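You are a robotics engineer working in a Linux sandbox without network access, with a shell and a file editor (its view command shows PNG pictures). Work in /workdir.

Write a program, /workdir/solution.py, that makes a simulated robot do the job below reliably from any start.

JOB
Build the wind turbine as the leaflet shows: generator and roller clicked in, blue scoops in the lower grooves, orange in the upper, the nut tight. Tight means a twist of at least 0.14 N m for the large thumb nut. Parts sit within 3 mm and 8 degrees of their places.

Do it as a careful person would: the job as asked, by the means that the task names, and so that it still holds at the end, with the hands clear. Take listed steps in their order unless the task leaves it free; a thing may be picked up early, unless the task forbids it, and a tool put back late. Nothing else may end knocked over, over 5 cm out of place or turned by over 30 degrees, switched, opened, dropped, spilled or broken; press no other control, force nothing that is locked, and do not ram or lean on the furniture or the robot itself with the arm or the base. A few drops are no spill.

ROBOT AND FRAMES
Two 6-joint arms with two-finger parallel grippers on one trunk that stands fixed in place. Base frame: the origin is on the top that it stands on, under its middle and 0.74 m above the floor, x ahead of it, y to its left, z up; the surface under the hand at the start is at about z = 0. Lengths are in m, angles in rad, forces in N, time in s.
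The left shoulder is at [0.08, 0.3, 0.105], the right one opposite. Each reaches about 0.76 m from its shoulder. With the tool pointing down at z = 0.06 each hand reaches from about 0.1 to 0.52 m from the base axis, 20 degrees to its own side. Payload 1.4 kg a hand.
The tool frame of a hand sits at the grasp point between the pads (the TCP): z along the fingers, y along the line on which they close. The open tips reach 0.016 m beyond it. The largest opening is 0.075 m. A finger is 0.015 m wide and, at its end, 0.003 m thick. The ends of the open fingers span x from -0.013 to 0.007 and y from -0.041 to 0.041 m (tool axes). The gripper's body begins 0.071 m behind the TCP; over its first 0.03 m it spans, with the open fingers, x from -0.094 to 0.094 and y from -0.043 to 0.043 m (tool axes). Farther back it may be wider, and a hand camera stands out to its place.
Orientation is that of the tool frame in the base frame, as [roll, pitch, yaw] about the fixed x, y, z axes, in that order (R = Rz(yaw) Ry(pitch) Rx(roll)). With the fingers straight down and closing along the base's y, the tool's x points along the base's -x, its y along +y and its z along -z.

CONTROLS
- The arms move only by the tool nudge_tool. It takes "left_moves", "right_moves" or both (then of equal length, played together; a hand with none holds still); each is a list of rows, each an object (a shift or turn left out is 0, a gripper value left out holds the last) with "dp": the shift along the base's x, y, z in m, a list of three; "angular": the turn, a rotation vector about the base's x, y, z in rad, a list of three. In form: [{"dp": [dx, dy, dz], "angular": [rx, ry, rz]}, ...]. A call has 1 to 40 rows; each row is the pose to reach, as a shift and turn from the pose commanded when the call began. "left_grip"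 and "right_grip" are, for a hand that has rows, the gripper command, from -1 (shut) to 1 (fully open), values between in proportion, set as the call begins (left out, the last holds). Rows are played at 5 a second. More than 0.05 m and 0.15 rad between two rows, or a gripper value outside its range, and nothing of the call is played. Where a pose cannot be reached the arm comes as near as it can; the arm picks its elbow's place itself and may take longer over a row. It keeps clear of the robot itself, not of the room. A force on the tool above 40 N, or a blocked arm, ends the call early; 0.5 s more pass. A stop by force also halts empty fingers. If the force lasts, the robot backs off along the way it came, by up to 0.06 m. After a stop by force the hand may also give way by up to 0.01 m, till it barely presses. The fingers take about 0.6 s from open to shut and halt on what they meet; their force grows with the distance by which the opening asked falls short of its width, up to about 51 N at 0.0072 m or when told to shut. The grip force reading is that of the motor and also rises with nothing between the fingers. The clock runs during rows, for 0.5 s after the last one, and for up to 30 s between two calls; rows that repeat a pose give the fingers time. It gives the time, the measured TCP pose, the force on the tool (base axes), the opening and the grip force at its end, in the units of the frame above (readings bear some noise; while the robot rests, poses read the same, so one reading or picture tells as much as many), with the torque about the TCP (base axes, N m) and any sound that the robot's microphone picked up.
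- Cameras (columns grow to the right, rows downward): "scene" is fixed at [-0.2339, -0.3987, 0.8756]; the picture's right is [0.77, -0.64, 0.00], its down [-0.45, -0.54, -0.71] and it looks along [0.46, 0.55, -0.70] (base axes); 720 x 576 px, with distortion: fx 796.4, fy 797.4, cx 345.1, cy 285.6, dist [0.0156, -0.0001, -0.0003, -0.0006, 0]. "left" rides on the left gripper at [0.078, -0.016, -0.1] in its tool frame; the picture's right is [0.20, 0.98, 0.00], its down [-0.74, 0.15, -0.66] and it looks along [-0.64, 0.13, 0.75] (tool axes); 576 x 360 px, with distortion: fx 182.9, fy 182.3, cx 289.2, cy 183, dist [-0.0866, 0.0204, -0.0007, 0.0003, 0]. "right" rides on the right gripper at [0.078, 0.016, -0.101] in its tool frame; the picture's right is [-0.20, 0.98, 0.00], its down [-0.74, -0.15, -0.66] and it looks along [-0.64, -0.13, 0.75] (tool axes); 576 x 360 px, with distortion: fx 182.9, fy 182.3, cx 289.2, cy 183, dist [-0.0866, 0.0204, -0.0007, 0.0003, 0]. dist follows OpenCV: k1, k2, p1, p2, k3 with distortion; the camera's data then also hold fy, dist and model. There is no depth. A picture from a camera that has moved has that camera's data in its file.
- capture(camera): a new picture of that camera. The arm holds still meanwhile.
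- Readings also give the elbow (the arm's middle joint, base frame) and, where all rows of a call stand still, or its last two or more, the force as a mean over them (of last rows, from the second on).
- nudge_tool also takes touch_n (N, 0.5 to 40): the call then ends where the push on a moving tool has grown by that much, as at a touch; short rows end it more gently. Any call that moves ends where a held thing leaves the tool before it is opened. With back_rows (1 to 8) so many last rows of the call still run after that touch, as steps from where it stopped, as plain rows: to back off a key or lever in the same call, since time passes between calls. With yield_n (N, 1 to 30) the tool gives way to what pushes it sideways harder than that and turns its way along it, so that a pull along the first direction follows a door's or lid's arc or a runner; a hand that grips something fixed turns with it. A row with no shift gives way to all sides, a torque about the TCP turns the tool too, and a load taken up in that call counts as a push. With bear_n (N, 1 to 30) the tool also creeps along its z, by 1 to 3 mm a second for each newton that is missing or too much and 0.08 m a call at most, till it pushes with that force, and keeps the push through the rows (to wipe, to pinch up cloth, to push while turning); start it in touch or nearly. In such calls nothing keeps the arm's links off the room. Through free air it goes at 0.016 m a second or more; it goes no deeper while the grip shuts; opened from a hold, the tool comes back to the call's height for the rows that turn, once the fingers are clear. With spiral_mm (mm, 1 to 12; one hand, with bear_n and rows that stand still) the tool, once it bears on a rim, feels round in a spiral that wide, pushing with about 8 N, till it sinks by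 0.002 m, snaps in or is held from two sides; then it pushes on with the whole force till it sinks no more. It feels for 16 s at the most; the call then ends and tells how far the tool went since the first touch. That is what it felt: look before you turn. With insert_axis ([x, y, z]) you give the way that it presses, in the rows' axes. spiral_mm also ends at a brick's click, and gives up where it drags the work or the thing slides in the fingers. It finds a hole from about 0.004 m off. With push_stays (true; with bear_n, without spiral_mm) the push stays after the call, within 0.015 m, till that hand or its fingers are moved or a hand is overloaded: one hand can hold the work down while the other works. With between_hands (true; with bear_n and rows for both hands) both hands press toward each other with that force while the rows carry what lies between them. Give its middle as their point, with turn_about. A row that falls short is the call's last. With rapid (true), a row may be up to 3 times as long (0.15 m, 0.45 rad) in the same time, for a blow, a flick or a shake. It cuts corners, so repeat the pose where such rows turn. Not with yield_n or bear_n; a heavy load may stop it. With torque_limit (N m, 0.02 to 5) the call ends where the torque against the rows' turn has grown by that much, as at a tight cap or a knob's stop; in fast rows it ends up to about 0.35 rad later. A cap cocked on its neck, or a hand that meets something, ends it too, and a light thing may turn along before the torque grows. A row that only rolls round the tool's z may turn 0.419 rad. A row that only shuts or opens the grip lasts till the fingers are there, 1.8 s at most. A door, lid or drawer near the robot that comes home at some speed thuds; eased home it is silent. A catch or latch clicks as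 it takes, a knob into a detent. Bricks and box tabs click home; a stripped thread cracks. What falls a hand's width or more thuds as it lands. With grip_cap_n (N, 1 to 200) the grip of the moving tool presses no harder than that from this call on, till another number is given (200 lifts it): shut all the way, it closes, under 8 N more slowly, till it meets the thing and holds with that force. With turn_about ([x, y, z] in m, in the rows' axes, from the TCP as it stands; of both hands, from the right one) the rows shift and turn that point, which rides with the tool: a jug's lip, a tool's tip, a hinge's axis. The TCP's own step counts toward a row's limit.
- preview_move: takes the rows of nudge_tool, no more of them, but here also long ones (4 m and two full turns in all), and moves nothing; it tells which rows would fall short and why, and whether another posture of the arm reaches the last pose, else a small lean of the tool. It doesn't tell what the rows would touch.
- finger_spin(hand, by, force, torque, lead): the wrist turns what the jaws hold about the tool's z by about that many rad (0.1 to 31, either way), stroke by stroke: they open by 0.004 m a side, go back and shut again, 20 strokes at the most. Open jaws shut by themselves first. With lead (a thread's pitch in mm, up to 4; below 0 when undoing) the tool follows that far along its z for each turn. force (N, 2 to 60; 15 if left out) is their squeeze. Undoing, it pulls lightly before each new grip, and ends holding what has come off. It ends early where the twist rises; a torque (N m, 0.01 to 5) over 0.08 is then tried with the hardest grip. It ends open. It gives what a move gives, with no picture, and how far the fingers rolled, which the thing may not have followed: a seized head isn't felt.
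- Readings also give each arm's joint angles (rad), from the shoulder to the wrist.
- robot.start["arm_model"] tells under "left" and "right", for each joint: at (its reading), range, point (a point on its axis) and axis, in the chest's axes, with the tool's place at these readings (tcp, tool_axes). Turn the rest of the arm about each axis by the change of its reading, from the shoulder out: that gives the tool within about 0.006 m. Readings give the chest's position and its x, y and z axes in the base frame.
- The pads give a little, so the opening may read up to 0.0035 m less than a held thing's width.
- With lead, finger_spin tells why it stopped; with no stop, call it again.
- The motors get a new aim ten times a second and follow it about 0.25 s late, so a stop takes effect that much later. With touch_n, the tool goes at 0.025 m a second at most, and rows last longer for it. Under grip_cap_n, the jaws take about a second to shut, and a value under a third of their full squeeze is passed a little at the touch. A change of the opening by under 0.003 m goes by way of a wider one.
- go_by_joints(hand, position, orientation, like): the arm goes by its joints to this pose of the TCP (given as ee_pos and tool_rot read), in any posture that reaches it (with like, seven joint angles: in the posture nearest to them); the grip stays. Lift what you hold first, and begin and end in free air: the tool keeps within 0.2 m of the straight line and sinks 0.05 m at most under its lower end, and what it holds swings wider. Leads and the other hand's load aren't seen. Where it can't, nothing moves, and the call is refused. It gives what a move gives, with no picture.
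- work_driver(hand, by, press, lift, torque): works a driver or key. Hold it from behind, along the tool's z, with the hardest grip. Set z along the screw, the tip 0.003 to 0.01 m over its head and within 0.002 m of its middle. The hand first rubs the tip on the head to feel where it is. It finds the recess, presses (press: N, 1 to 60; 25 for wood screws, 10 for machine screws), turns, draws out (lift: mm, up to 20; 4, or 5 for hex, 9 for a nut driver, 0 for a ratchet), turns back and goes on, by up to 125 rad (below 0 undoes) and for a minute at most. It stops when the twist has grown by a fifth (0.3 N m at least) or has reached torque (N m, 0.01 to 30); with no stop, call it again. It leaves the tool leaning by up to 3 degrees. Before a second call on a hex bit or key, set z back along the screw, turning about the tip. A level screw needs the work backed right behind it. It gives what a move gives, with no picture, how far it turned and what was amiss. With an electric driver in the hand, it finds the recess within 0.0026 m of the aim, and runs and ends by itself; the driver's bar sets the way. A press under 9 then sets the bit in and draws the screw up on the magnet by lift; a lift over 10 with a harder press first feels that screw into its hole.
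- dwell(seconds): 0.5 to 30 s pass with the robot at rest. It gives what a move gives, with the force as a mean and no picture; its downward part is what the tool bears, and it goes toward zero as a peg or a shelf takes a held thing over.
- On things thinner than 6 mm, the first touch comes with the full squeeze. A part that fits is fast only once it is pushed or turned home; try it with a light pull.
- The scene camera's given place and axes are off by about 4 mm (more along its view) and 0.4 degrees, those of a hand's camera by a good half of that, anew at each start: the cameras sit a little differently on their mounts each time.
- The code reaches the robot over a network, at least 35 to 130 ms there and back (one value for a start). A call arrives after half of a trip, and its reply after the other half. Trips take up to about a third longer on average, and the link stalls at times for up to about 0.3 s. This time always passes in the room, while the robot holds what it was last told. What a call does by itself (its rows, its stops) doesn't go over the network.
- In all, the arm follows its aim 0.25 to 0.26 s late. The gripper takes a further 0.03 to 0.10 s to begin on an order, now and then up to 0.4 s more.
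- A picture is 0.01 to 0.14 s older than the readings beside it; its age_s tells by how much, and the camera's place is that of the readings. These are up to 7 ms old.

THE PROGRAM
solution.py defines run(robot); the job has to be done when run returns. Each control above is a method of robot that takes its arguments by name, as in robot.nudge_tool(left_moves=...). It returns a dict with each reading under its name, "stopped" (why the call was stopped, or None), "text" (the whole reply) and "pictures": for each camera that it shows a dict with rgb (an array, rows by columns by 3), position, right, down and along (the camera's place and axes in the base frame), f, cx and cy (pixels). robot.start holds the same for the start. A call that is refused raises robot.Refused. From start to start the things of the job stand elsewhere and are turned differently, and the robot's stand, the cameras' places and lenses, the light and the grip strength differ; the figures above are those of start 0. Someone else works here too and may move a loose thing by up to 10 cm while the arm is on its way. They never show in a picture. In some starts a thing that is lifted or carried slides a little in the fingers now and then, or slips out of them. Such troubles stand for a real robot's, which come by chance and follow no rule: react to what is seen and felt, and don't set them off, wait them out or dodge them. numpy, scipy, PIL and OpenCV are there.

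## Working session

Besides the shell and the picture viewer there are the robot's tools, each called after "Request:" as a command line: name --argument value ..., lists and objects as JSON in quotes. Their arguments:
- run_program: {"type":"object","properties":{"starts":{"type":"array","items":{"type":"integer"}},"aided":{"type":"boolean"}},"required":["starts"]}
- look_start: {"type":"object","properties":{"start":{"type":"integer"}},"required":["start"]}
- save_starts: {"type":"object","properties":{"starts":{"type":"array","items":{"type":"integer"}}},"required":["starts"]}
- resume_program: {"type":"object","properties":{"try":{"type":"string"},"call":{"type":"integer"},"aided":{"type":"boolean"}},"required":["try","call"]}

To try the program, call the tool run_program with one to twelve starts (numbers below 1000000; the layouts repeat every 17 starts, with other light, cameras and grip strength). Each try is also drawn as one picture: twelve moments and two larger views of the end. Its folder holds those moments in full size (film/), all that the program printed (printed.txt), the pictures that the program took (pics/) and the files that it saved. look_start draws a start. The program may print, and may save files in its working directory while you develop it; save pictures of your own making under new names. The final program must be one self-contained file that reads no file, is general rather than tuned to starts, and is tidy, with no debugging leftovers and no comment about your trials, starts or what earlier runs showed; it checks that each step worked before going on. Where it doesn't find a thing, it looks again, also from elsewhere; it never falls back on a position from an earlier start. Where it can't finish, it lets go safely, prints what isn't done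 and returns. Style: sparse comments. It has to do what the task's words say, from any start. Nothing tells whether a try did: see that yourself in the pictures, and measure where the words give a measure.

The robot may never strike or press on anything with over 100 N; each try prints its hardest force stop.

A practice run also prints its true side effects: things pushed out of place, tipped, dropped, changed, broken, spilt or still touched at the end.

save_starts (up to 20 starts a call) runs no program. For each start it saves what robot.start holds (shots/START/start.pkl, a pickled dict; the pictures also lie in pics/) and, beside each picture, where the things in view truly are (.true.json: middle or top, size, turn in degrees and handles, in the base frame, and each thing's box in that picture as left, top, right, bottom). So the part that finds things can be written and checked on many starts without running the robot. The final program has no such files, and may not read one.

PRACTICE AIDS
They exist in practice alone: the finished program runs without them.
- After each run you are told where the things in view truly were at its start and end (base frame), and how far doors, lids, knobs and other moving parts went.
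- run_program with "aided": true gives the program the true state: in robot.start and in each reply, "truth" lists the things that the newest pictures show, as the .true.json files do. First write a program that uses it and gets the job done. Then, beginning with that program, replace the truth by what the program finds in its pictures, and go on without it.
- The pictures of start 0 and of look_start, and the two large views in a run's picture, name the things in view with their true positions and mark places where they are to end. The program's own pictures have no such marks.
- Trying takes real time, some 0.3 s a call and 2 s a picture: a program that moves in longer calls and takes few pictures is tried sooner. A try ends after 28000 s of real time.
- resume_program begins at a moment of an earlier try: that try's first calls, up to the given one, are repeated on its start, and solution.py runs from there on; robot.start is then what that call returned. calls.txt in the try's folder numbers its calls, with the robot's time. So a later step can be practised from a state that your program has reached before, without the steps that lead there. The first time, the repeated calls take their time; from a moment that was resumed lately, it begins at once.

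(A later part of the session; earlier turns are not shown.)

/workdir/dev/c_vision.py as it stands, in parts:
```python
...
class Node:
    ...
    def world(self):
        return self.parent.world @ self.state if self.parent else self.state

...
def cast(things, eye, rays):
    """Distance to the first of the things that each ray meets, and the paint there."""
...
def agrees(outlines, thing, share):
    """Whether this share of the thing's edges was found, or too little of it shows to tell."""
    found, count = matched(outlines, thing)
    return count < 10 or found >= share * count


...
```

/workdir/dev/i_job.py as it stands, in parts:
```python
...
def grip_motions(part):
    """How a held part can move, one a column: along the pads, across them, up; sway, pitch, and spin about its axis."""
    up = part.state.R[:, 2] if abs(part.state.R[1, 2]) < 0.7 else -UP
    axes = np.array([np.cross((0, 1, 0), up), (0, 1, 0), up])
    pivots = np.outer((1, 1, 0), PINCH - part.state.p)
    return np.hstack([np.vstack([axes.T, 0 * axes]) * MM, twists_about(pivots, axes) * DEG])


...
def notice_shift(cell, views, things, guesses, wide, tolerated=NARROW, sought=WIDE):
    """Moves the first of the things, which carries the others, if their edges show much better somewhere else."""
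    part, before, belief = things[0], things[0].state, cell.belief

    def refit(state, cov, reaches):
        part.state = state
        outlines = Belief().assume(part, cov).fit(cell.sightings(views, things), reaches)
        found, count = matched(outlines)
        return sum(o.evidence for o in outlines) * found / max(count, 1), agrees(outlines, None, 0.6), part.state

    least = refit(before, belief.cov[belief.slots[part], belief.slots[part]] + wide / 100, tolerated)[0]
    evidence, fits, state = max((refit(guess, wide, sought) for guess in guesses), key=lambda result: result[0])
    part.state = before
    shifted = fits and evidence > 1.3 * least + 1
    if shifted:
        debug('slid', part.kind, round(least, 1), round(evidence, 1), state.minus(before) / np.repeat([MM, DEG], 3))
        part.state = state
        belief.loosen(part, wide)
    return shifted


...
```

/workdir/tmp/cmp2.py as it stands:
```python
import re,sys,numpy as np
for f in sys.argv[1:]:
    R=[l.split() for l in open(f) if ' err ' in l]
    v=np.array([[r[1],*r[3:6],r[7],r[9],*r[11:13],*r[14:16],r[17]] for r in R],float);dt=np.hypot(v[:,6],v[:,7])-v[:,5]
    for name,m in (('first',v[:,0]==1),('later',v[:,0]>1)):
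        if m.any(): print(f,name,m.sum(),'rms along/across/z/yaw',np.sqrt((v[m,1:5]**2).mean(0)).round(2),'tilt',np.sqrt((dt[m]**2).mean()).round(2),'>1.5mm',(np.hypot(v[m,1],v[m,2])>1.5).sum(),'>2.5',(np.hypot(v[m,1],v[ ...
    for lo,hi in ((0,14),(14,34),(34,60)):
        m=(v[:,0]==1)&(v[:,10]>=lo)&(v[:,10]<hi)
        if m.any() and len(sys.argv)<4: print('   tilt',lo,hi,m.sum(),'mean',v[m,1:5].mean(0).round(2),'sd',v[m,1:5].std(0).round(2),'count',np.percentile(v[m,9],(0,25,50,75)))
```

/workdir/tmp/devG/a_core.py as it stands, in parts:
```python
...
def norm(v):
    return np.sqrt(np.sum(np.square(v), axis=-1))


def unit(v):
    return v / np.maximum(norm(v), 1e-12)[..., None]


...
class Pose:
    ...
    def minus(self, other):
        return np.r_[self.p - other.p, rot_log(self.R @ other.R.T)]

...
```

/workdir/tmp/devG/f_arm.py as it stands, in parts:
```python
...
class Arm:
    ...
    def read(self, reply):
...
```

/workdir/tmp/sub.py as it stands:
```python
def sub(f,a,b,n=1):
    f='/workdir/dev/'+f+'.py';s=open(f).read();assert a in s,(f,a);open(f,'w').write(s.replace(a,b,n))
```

```bash
cd /workdir && cat tmp/sub.py tmp/mk.sh; ls tmp/held | cut -d_ -f1 | sort | uniq -c; ls tmp/*.txt | tail -30; cat dev/x_dev.py
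```

```text
def sub(f,a,b,n=1):
    f='/workdir/dev/'+f+'.py';s=open(f).read();assert a in s,(f,a);open(f,'w').write(s.replace(a,b,n))
#!/bin/bash
# mk.sh NAME [SRC]: a scratch copy of the layers
rm -rf /workdir/tmp/$1; cp -r /workdir/${2:-dev} /workdir/tmp/$1; sed -i "s#/workdir/dev'#/workdir/tmp/$1'#;s#/workdir/tmp/dev[A-Z]'#/workdir/tmp/$1'#" /workdir/tmp/$1/x_util.py
     75 blue
      1 multi
     74 orange
tmp/A.txt
tmp/B.txt
tmp/C.txt
tmp/K1.txt
tmp/K2.txt
tmp/K3.txt
tmp/K4.txt
tmp/e1.txt
tmp/e2.txt
tmp/o1.txt
tmp/o2.txt
tmp/plan.txt
import os
os.environ['OPENBLAS_NUM_THREADS']='1'
from x_util import *
import g_cell
from g_cell import *
LOG=[1]
class Tap:
    def __init__(s,robot,n=0): s.r=robot;s.start=robot.start;s.Refused=robot.Refused;s.n=n;s.t=robot.start.get('time',0);s.truth=robot.start.get('truth') or [];s.last=robot.start;LOG[0] and pickle.dump((n,robot.start),open('start.pkl','wb'))
    def __getattr__(s,name):
        if name.startswith('_') or name=='r': raise AttributeError(name)
        def call(**k):
            s.n+=1;r=getattr(s.r,name)(**k);s.t=r.get('time',s.t)
            if name=='capture': s.truth=(s.truth if s.prev=='capture' else [])+(r.get('truth') or [])
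            else: s.last=r;s.truth=r.get('truth') or s.truth
            s.prev=name
            if LOG[0]:
                with open('log.pkl','ab') as f: pickle.dump((s.n,name,k,dict(r,pictures={c:{a:b for a,b in p.items() if a!='rgb'} for c,p in (r.get('pictures') or {}).items()})),f)
            extra=[l for l in r['text'].split('\n') if l and not l.startswith(('stops so far','time','left_','right_','chest','left joints','right joints'))] if name!='capture' else [l for l in r['text'].split('\n') if l.startswith('heard')]
            if extra: print(f'  [{s.n} t{s.t}]',' | '.join(extra)[:300])
            return r
        return call
    prev=''
def err(cell,t):
    c=[x for x in cell.robot.truth if KIND.get(x['name'])==t.kind]
    if not c: return None
    mid=t.world((.009*(t.kind in SCOOPS),0,t.shape.height/2))
    x=min(c,key=lambda x:norm(mid-x['centre']))
    if norm(mid-x['centre'])>.03 and len(c)<KIT[t.kind]: return None
    e=list(((mid-x['centre'])*1000).round(1))
    if t.kind in('plate',)+SCOOPS: e.append(round(wrap(t.world.yaw-true_pose(x).yaw,2*np.pi/(3 if t.kind=='plate' else 1))/DEG,1))
    return '('+' '.join(f'{v:g}' for v in e)+(f' tilt {x["tilt"]}/{t.world.lean/DEG:.1f}' if x['tilt'] or t.world.lean>.01 else '')+')'
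_update=Cell.update
VERBOSE=[0]
def update(self,views,reaches=(5,3,2)):
    t0=time.time();o,odd=_update(self,views,reaches);r=self.robot
    for v in views: cv2.imwrite(f'v{r.n:04d}_{"s" if v.node is self.scene_camera else "h"}.jpg',overlay(v,o,2)[...,::-1] if v.node is self.scene_camera else overlay(v,o,2)[::-1,::-1,::-1])
    if odd or VERBOSE[0]: print(f'  [{r.n} t{r.t}] look',matched(o),f'{time.time()-t0:.1f}s','ODD' if odd else '',*[f'{t.kind}{err(self,t)}' for t in odd])
    return o,odd
Cell.update=update
_add=Cell.add_loose
def add_loose(self,part,view):
    _add(self,part,view);print(f'  [{self.robot.n}] found',part.kind,(part.world.p*1000).round(),err(self,part))
Cell.add_loose=add_loose
def save(job,tag):
    cell=getattr(job,'cell',job);r=cell.robot;cell.robot=None
    pickle.dump((job,r.n),open(f'state_{tag}.pkl','wb'));cell.robot=r;print(f'SAVED {tag} at call {r.n} t{r.t}')
def load(robot,path):
    job,n=pickle.load(open('/workdir/runs/'+path+'.pkl','rb'));cell=getattr(job,'cell',job);cell.robot=Tap(robot,n);cell.__dict__.setdefault('lost',[]);cell.__dict__.setdefault('maybe_fallen',None);[a.__dict__.setdefault('stopover',None) for a in cell.arms]
    SHAPES['other kit']=cell.bounds[-1].shape
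    for t in cell.things()+cell.fixtures+cell.bounds: t.shape=SHAPES[t.kind]
    return job
def report(cell): print('errors',*[f'{t.kind}{err(cell,t)}' for t in cell.things()[1:]])
from i_job import *
def truth_of(cell,t):
    c=[x for x in cell.robot.truth if KIND.get(x['name'])==t.kind]
    mid=t.world((.009*(t.kind in SCOOPS),0,t.shape.height/2))
    return min(c,key=lambda x:norm(mid-x['centre'])) if c else None
def f1(v): return ' '.join(f'{x:.1f}'.replace('.0','') for x in v)
def gauge(cell):
    if not hasattr(cell,'true_shaft'):
        e=[t.world((.009*(t.kind in SCOOPS),0,t.shape.height/2))-x['centre'] for t in cell.loose for x in [truth_of(cell,t)] if x]
        e=[v for v in e if norm(v)<.02]
        if len(e)<3: return np.zeros(3)
        cell.true_shaft=np.r_[np.round((cell.base.world.p-np.median(e,0)-(.045,.025,0))[:2]/.05)*.05+(.045,.025),0]
    return cell.base.world.p-cell.true_shaft
def tell(cell,t,tag=''):
    x=truth_of(cell,t);b=gauge(cell);mid=t.world((.009*(t.kind in SCOOPS),0,t.shape.height/2))
    print(f'[{cell.robot.n}]',tag,t.kind,'est',f1((t.world.p-cell.base.world.p)*1000),'lean',f1(t.world.R[:2,2]/DEG),*(('| err',f1((mid-b-x['centre'])*1e3),'| z',f1(np.array(x['foot_top_z'])*1000),'yaw',x['yaw'],'tilt',x['tilt']) if x else ()))
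def note(self,tag):
    cell=self.cell;a=cell.arms[0];part=a.held or cell.fitted[-1]
    x=truth_of(cell,part);b=gauge(cell);mid=part.world((.009*(part.kind in SCOOPS),0,part.shape.height/2))
    print(f'[{cell.robot.n}]',part.kind,tag,'off',f1((part.world.p-self.seat.world.p)*1e3),*(('| err',f1((mid-b-x['centre'])*1e3),'| foot',round(x['foot_top_z'][0]*1e3),'tilt',x['tilt'],f'({part.world.lean/DEG:.1f})') if x else ()),'| F',f1(a.force))
import i_job,h_plan,f_arm,e_find
for m in (i_job,h_plan,g_cell,f_arm,e_find): m.debug=print;m.note=note
def devrun(robot,*a,**k):
    import contextlib,re
    try:
        with open('v.txt','w') as f,contextlib.redirect_stdout(f): _devrun(robot,*a,**k)
    finally:
        L=open('v.txt').read().split('\n')
        print(*[l[:90] for l in L if re.match(r'Trying again: (?!the \w+ slipped)|STOP|CHECK|real|slid|misread|The |A plate|askew -?([5-9]|[0-9][0-9])',l) or 'pop' in l or 'out of reach' in l or 'force' in l][-14:],sep='\n')
        print('tries',''.join(l.split()[1][0] for l in L if ' entered ' in l))
def _devrun(robot,state=None,upto=14,at=None,hook=None):
    t0=time.time()
    if state:
        cell=load(robot,state)
        if at:
            cell.robot.n=at;cell.take(robot.start);cell.arms[0].aim=cell.arms[0].reading
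        if hook: hook(cell)
    else:
        cell=Cell(Tap(robot))
    try:
        if not state: persist(cell,cell.explore);gauge(cell);save(cell,'s0')
        for k,step in list(enumerate(LEAFLET))[len(cell.fitted):upto]:
            persist(cell,Step(cell,*step).run);tell(cell,cell.fitted[-1],'done');save(cell,f's{k+1}')
    except (Setback,robot.Refused) as e: print('STOPPED',e);save(cell,'end')
    withdraw(cell);print('real',round(time.time()-t0),'clicks',cell.clicks)
AIDED=[1]
def load_hold(robot,path):
    cell,n,arm,part,grasp=pickle.load(open('/workdir/runs/'+path+'.pkl','rb'));cell.robot=Tap(robot,n);SHAPES['other kit']=cell.bounds[-1].shape
    for t in cell.things()+cell.fixtures+cell.bounds+[x for a in cell.arms for x in a.fingers+[a.palm]]: t.shape=SHAPES[t.kind]
    take_over(arm,part,grasp);return cell

class Replay:
    class Refused(Exception): pass
    def __init__(s,run,after=0):
        import glob
        s.dir='/workdir/runs/'+run;LOG[0]=0;s.log=[];f=open(s.dir+'/log.pkl','rb');s.start=pickle.load(open(s.dir+'/start.pkl','rb'))[1]
        pics=(sorted((p for p in glob.glob(s.dir+'/pics/*.png') if '/000_' not in p),key=lambda p:int(p.split('/')[-1].split('_')[0])))
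        while f.peek(1):
            n,name,k,r=pickle.load(f)
            s.log.append((n,name,k,r))
        for n,_,_,r in s.log[::-1]:
            for c,p in r['pictures'].items():
                if pics: p['file']=pics.pop();assert c in p['file'],(n,c,p['file'])
        s.by={e[0]:e for e in s.log};s.n=max(after,s.log[0][0]-1)
    def get(s,n):
        r=s.by[n][3]
        return dict(r,pictures={c:dict(p,rgb=cv2.imread(p['file'])[...,::-1]) for c,p in r['pictures'].items()})
    def __getattr__(s,name):
        if name.startswith('_'): raise AttributeError(name)
        def call(**k):
            s.n+=1
            if s.n not in s.by or s.by[s.n][1]!=name: raise EOFError(f'replay ends at {s.n} {name}')
            return s.get(s.n)
        return call

def dropping(steps,seed):
    """practice only: lets go of the part once in each of these steps, somewhere on its way"""
    rng=np.random.default_rng(seed);_play=Arm.play;todo=set(steps)
    def play(self,aims,gap=None,**o):
        k=len(self.cell.fitted)
        if self.held and k in todo and sys._getframe(1).f_code.co_name=='go_to' and len(aims)>5:
            todo.discard(k);_play(self,aims[:rng.integers(1,len(aims)-2)])
            held,self.held=self.held,None;z=held.world.p
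            _play(self,[self.aim]*2,self.gap+.006);_play(self,[self.aim]*5,0);self.cell.view();self.cell.view(self)
            c=[x for x in self.cell.robot.truth if KIND.get(x['name'])==held.kind and all(norm(t.world((0,0,t.shape.height/2))-x['centre'])>.02 for t in self.cell.things() if t.kind==held.kind)]
            print('The test drop',self.cell.robot.n,held.kind,'from',f1(((z-self.cell.base.world.p)*1e3).round()),*(('to',f1(((np.array(c[0]['centre'])-self.cell.base.world.p)*1e3).round()),'tilt',c[0]['tilt']) if c else ()))
            self.held=held;self.check_hold();aims=self.ramp(aims[-1],.05)
        return _play(self,aims,gap,**o)
    Arm.play=play
```

```bash
cd /workdir && bash tmp/mk.sh devA && python3 - <<'E'
f='/workdir/tmp/devA/i_job.py';s=open(f).read()
s=s.replace("agrees(outlines, None, 0.6), part.state\n","agrees(outlines, None, 0.6), part.state, found, count\n")
s=s.replace("least = refit(before, belief.cov[belief.slots[part], belief.slots[part]] + wide / 100, tolerated)[0]","least, _, _, f0, c0 = refit(before, belief.cov[belief.slots[part], belief.slots[part]] + wide / 100, tolerated)")
s=s.replace("evidence, fits, state = max","evidence, fits, state, f1, c1 = max")
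s=s.replace("        debug('slid', part.kind,","        print('   SL',f0,c0,'->',f1,c1,round(least,1),round(evidence,1),np.linalg.solve(grip_motions(part),state.minus(before)).round(1))\n        debug('slid', part.kind,")
open(f,'w').write(s)
E
(time (DEV=/workdir/tmp/devA K=1 python3 tmp/t84.py blue > tmp/A.txt; DEV=/workdir/tmp/devA python3 tmp/t84.py multi/ > tmp/A2.txt) ) 2>&1 | grep real &
(DEV=/workdir/tmp/devA K=1 python3 tmp/t84.py orange > tmp/B.txt;  DEV=/workdir/tmp/devA K=1 JOLT='(1,.3,3,7,5,7)' python3 tmp/t84.py blue > tmp/C.txt ); wait
for f in A A2 B C; do echo == $f; grep -A1 SL tmp/$f.txt | grep -v '^--' | cut -c1-130 | head -70; done
```

```text
real	2m37.701s
== A
   SL 42 96 -> 80 82 3.7 18.3 [-0.4  0.4 -4.6 -0.4  1.   2.9]
blue_063_start185_339 1 err 2.1 0.7 0.6 yaw 0.5 tilt 2 lean -0.8 -0.7 found 84 85 grasp 42 -41 s
   SL 109 124 -> 122 130 18.8 30.0 [-1.3  0.1 -0.5 -2.7 11.2  0.6]
blue_063_start189_374 1 err 6.1 0.4 -1.6 yaw 2.9 tilt 1 lean -12.1 -2.1 found 123 129 grasp 52 -3 s
== A2
   SL 21 27 -> 35 42 2.4 4.6 [ 0.5 -0.  -1.9 -0.7 -0.  -7.4]
blue_050_start154_366 5 err -2.9 0.2 -0.2 yaw -9.7 tilt 3 lean -0.6 -1.1 found 24 27 grasp 7 29 s
   SL 42 96 -> 80 82 3.7 18.3 [-0.4  0.4 -4.6 -0.4  1.   2.9]
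blue_063_start185_339 1 err 2.1 0.7 0.6 yaw 0.5 tilt 2 lean -0.8 -0.7 found 84 85 grasp 42 -41 s
   SL 17 26 -> 24 27 1.7 3.2 [ 0.  -0.  -1.8 -1.4  1.3 -0.3]
blue_063_start185_443 2 err 0.3 0.7 -1.9 yaw 0.1 tilt 1 lean -0.8 -2.1 found 21 25 grasp 10 19 s
   SL 24 82 -> 89 92 1.1 22.6 [-0.9 -0.3  1.5  7.4  6.9  1.5]
blue_064_start209_0 3 err 1.1 -0.8 -0.1 yaw 0.4 tilt 10 lean 1.1 8.7 found 90 90 grasp 47 -4 s
   SL 40 56 -> 56 56 6.8 13.4 [-0.3  0.3 -3.3 -1.   0.7  4.4]
orange_046_start139_655 2 err 0.7 0.2 -0 yaw -0.2 tilt 2 lean -0.8 -1.5 found 57 57 grasp 42 -40 s
== B
   SL 66 80 -> 80 81 12.7 19.0 [ 0.4 -0.  -0.2 -0.7 -2.   0.1]
orange_063_start187_466 1 err 0.4 -0.7 -0.6 yaw 0.4 tilt 1 lean 1.5 -0.3 found 84 85 grasp 29 -46 s
== C
   SL 19 87 -> 90 92 0.8 21.7 [-0.2 -0.3  0.3 -6.4  2.   1.8]
blue_043_start107_303 1 err 1.1 -0.9 0.2 yaw 0.6 tilt 0 lean -0.7 -0.1 found 90 93 grasp 42 -6 s
   SL 4 25 -> 24 30 0.1 2.6 [ 0.2  0.9 -4.1  4.7 -1.6 -0.8]
blue_043_start107_348 1 err -1.5 0.1 -2.8 yaw 1.0 tilt 3 lean -1.6 -2.4 found 23 28 grasp 9 22 s
   SL 65 84 -> 78 82 12.2 19.8 [ 0.3 -0.1 -1.4  0.6  3.3  1.1]
blue_043_start107_553 1 err -0 -0 -0.2 yaw 0.8 tilt 1 lean -0.7 -0.7 found 75 78 grasp 40 -36 s
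   SL 10 49 -> 55 58 0.4 13.0 [-0.7  0.2 -2.   2.8  4.2 -7.7]
blue_050_start146_302 1 err 0.5 0 0.8 yaw 0.6 tilt 0 lean -1.1 -0.1 found 57 59 grasp 40 8 s
   SL 7 28 -> 18 29 0.2 2.3 [ 0.2 -0.5 -6.6 -3.2  1.9 -0.9]
blue_050_start146_343 1 err 2 0.8 -4.2 yaw 4.9 tilt 0 lean -4.7 0.1 found 19 29 grasp 12 15 s
   SL 8 53 -> 52 56 0.2 12.7 [ 0.2 -0.1 -0.8  6.3 -1.  -5.2]
blue_050_start148_253 1 err 1.6 -0.1 1.1 yaw 0.3 tilt 1 lean 0.5 0.1 found 51 53 grasp 39 12 s
   SL 21 56 -> 54 59 1.3 9.4 [-0.2 -0.1 -3.2 -4.1  1.5 -4. ]
blue_050_start148_341 1 err -0.3 0.5 -0.3 yaw -0.4 tilt 1 lean 0.4 0.4 found 51 60 grasp 1 -6 s
   SL 1 54 -> 56 58 0.0 14.6 [ 0.8 -0.7 -3.6 -5.1 -3.6 -0.1]
blue_050_start149_299 1 err 0.6 -0.5 -0.1 yaw -0.3 tilt 1 lean 0.5 0 found 56 58 grasp 40 23 s
   SL 9 34 -> 26 29 0.4 4.9 [-0.1 -0.2 -4.9 -4.2  3.1 -0.3]
blue_050_start149_343 1 err 2.7 1.2 -1.7 yaw -3.0 tilt 1 lean -6.6 -1.1 found 26 28 grasp 15 17 s
   SL 6 30 -> 26 34 0.2 3.4 [-0.4 -0.9 -3.6 -6.   4.6 -2.9]
blue_050_start150_240 1 err 1.4 0.2 -0.6 yaw -3.9 tilt 0 lean -3 -0.2 found 25 30 grasp 10 21 s
   SL 2 22 -> 23 29 0.1 2.6 [-0.2  0.9 -6.7  5.5  3.3  0.5]
blue_050_start150_283 1 err 1.6 1 -4.3 yaw 7.1 tilt 1 lean -5 -1.6 found 25 30 grasp 13 14 s
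   SL 20 57 -> 56 61 1.5 11.7 [ 0.1  0.2 -3.5  3.3 -1.1  2.7]
blue_050_start151_263 1 err -0.4 -0.2 -0 yaw 1.2 tilt 0 lean -1.3 0 found 56 62 grasp 40 21 s
   SL 6 95 -> 94 97 0.1 18.6 [-0.7  0.8 -4.   4.9  1.3  2.1]
blue_050_start151_303 1 err 0.8 -0.2 0.2 yaw 1.0 tilt 1 lean -0.4 -0.2 found 96 98 grasp 41 -36 s
   SL 36 100 -> 99 103 2.1 23.1 [-0.5  0.1 -0.9  6.9  2.4  0.7]
blue_050_start152_264 1 err 1.5 0.2 1.3 yaw 0.2 tilt 1 lean 0.2 -0.5 found 98 104 grasp 40 -13 s
   SL 6 28 -> 26 28 0.2 3.9 [ 0.1 -0.3 -1.8 -3.9  2.3 -1.2]
blue_050_start152_305 1 err 2 0.9 0.1 yaw -1.4 tilt 0 lean -4.1 -1 found 27 31 grasp 13 15 s
   SL 16 55 -> 54 57 1.0 12.3 [-0.2  0.5 -4.9  2.4 -0.3  2.7]
blue_050_start152_349 1 err -0.6 -0.1 -1.3 yaw 1.0 tilt 1 lean 0.6 -0.7 found 47 49 grasp 0 12 s
   SL 22 97 -> 98 102 0.8 18.0 [-0.7  0.4 -0.1  5.7  3.2 -4.2]
blue_050_start153_278 1 err 1.4 -0.2 0.7 yaw 0.0 tilt 1 lean -0.3 0.1 found 98 103 grasp 42 -20 s
   SL 84 102 -> 104 106 11.8 19.7 [-0.2  0.3 -2.   0.9 -1.2  0.8]
blue_050_start153_325 1 err 0.4 -0.5 -0.1 yaw 0.5 tilt 0 lean -0.9 -0.3 found 102 105 grasp 42 -34 s
   SL 16 28 -> 23 27 0.9 2.5 [-0.   0.1 -4.8  0.6  0.5  0. ]
blue_050_start153_371 1 err -1 0.4 0.4 yaw -2.0 tilt 1 lean 2.1 -0.6 found 22 26 grasp 6 21 s
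   SL 27 60 -> 55 60 2.8 11.4 [-0.1  0.1 -0.5  2.5  1.9 -1.9]
blue_050_start154_275 1 err 1.4 -0.2 1 yaw -0.2 tilt 1 lean -0.4 0.2 found 55 60 grasp 39 10 s
   SL 4 26 -> 23 26 0.1 2.0 [-0.1 -0.1 -4.3 -3.1  0.5  0. ]
blue_050_start154_321 1 err 0.8 -0 -2.2 yaw 4.3 tilt 1 lean -4.4 0.8 found 24 27 grasp 12 18 s
   SL 2 29 -> 25 29 0.0 2.9 [-0.  -0.5 -6.6 -3.9  0.9 -0.6]
blue_050_start155_285 1 err -0.2 0.9 -4.6 yaw -5.9 tilt 0 lean -2.6 -0.9 found 25 29 grasp 11 27 s
   SL 10 32 -> 25 33 0.3 2.8 [-0.5 -0.7 -5.7 -3.7  4.9 -1.6]
blue_050_start155_330 1 err 0.1 -0.3 -6.1 yaw 1.7 tilt 1 lean -3.3 1.2 found 22 32 grasp 10 19 s
   SL 18 94 -> 107 121 0.6 22.5 [-0.2 -0.1 -0.3 -4.8  0.4 -6.7]
blue_050_start155_374 1 err 0 -0.7 0.2 yaw 1.3 tilt 0 lean -0.1 0.2 found 111 121 grasp 39 -9 s
   SL 46 86 -> 88 90 4.8 20.7 [-0.4 -0.  -2.2  2.9  1.1 -6. ]
blue_050_start156_290 1 err 0.4 0.2 0.1 yaw -0.3 tilt 2 lean 1.1 0.6 found 97 99 grasp 39 -21 s
   SL 52 86 -> 85 87 6.7 18.8 [ 0.5  0.  -3.7  2.2 -0.7 -0.1]
blue_050_start156_333 1 err 0 0.3 1.1 yaw -0.4 tilt 1 lean -1.3 0.7 found 85 87 grasp 41 43 s
   SL 12 59 -> 48 54 0.4 7.8 [ 0.3 -0.2 -0.7 -4.9  4.3  3.1]
blue_050_start157_323 1 err -1.6 0.3 -2.2 yaw -0.0 tilt 1 lean -0.2 0.4 found 47 54 grasp 1 -16 s
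   SL 26 42 -> 51 55 3.4 12.0 [-0.1 -0.1 -4.7 -1.3 -2.1 -1.8]
blue_063_start182_249 1 err -0.1 -0.3 0.1 yaw 0.4 tilt 0 lean -1 0.2 found 52 56 grasp 41 7 s
   SL 32 61 -> 52 60 3.5 11.4 [ 0.2  0.3 -3.2  1.4  1.1 -2. ]
blue_063_start182_332 1 err 2.5 -0 -0.1 yaw -1.5 tilt 0 lean -4.2 0.1 found 53 59 grasp 5 -11 s
   SL 37 60 -> 54 58 4.2 12.1 [-0.2  0.3 -2.7  2.4 -1.3  3.7]
blue_063_start183_269 1 err 0.2 -0.2 0.2 yaw -0.1 tilt 0 lean -1.6 -0 found 54 60 grasp 42 23 s
   SL 4 26 -> 27 31 0.1 3.1 [-0.1 -0.6 -2.6 -4.3  4.6 -1.6]
blue_063_start183_311 1 err 3.5 0.6 -0 yaw 0.1 tilt 1 lean -6.6 -0.5 found 26 32 grasp 15 9 s
   SL 9 30 -> 29 33 0.4 4.2 [-0.2 -0.3 -1.7 -3.4  6.2 -3.9]
blue_063_start184_249 1 err 2.8 1.3 -0.6 yaw -7.7 tilt 0 lean -5.7 -0.3 found 28 34 grasp 14 20 s
   SL 16 77 -> 98 100 0.6 21.2 [ 0.3 -0.6 -2.8 -5.1 -3.5  6.5]
blue_063_start184_366 1 err 0.2 0.1 0.4 yaw 0.2 tilt 1 lean -0.6 0.5 found 98 100 grasp 43 -24 s
   SL 42 96 -> 80 82 3.7 18.3 [-0.4  0.4 -4.6 -0.4  1.   2.9]
   SL 26 96 -> 77 79 1.7 18.7 [ 0.1 -0.  -3.6 -2.5 -1.9  6.9]
blue_063_start185_339 1 err 2.3 0.7 0.8 yaw 1.1 tilt 2 lean 0 -0.6 found 82 83 grasp 41 -39 ss
   SL 25 102 -> 104 109 1.4 25.8 [ 0.2 -0.6 -1.5 -5.4  2.3  6.7]
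```

```bash
cd /workdir && PYTHONPATH=tmp python3 - <<'E'
from sub import sub
sub('i_job','''        return sum(o.evidence for o in outlines) * found / max(count, 1), agrees(outlines, None, 0.6), part.state

    least = refit(before, belief.cov[belief.slots[part], belief.slots[part]] + wide / 100, tolerated)[0]
    evidence, fits, state = max((refit(guess, wide, sought) for guess in guesses), key=lambda result: result[0])
    part.state = before
    shifted = fits and evidence > 1.3 * least + 1
    if shifted:
        debug('slid', part.kind, round(least, 1), round(evidence, 1), state.minus(before) / np.repeat([MM, DEG], 3))
''','''        return sum(o.evidence for o in outlines) * found / max(count, 10), found / max(count, 10), part.state

    slot = belief.slots[part]
    old_score, old_share, _ = refit(before, belief.cov[slot, slot] + wide / 100, tolerated)
    score, share, state = max((refit(guess, wide, sought) for guess in guesses), key=lambda result: result[0])
    part.state = before
    shifted = share > max(old_share + 0.12, 0.6) and score > 1.3 * old_score + 1
    if shifted:
        debug('slid', part.kind, round(old_share, 2), round(share, 2), (state.minus(before) / np.repeat([MM, DEG], 3)).round(1))
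''')
sub('i_job','''        return costs + [[self.kind in SCOOPS and self.hides_ends(seat, grasp) for seat in self.seats] for grasp in holds]

    def hides_ends(self, seat, grasp):
        """Whether the hand's camera would see neither end of a scoop at this seat."""
        eye = (seat.world @ grasp)(self.arm.camera.state.p)
        sight = seat.world(np.array([(0, 18, 35), (0, -18, 35)]) * MM) - eye
        return np.all(cast(self.plates, eye, unit(sight))[0] < norm(sight))
''','''        return costs + [[self.hides_ends(seat, grasp) for seat in self.seats] for grasp in holds]

    def hides_ends(self, seat, grasp):
        """Whether the hand's camera would see neither end of a scoop at this seat."""
        eye = (seat.world @ grasp)(self.arm.camera.state.p)
        sight = seat.world(np.array([(0, 18, 35), (0, -18, 35)]) * MM) - eye
        return self.kind in SCOOPS and np.all(cast(self.plates, eye, unit(sight))[0] < norm(sight))
''')
E
(K=1 python3 tmp/t84.py blue > tmp/A.txt; python3 tmp/t84.py multi/ > tmp/A2.txt ) &
(K=1 python3 tmp/t84.py orange > tmp/B.txt;  K=1 JOLT='(1,.3,3,7,5,7)' python3 tmp/t84.py blue > tmp/C.txt ); wait
python3 tmp/cmp2.py tmp/A.txt tmp/A2.txt tmp/B.txt tmp/C.txt; cat stub.py; cmp stub.py solution.py
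```

```text
tmp/A.txt first 69 rms along/across/z/yaw [0.67 0.42 0.46 0.88] tilt 0.54 >1.5mm 4 >2.5 0 odd 0 share 0.906 slid 1
tmp/A2.txt first 15 rms along/across/z/yaw [1.04 0.49 0.63 1.23] tilt 0.72 >1.5mm 3 >2.5 0 odd 0 share 0.927 slid 1
tmp/A2.txt later 53 rms along/across/z/yaw [1.25 0.51 0.85 1.09] tilt 1.35 >1.5mm 14 >2.5 2 odd 0 share 0.919 slid 20
tmp/B.txt first 68 rms along/across/z/yaw [0.51 0.43 0.57 0.84] tilt 0.58 >1.5mm 1 >2.5 0 odd 0 share 0.94 slid 1
tmp/C.txt first 69 rms along/across/z/yaw [1.39 0.54 2.1  3.57] tilt 2.4 >1.5mm 26 >2.5 5 odd 1 share 0.903 slid 58
import sys
sys.path.insert(0, '/workdir/dev')
from x_dev import devrun
def run(robot):
    devrun(robot)
```

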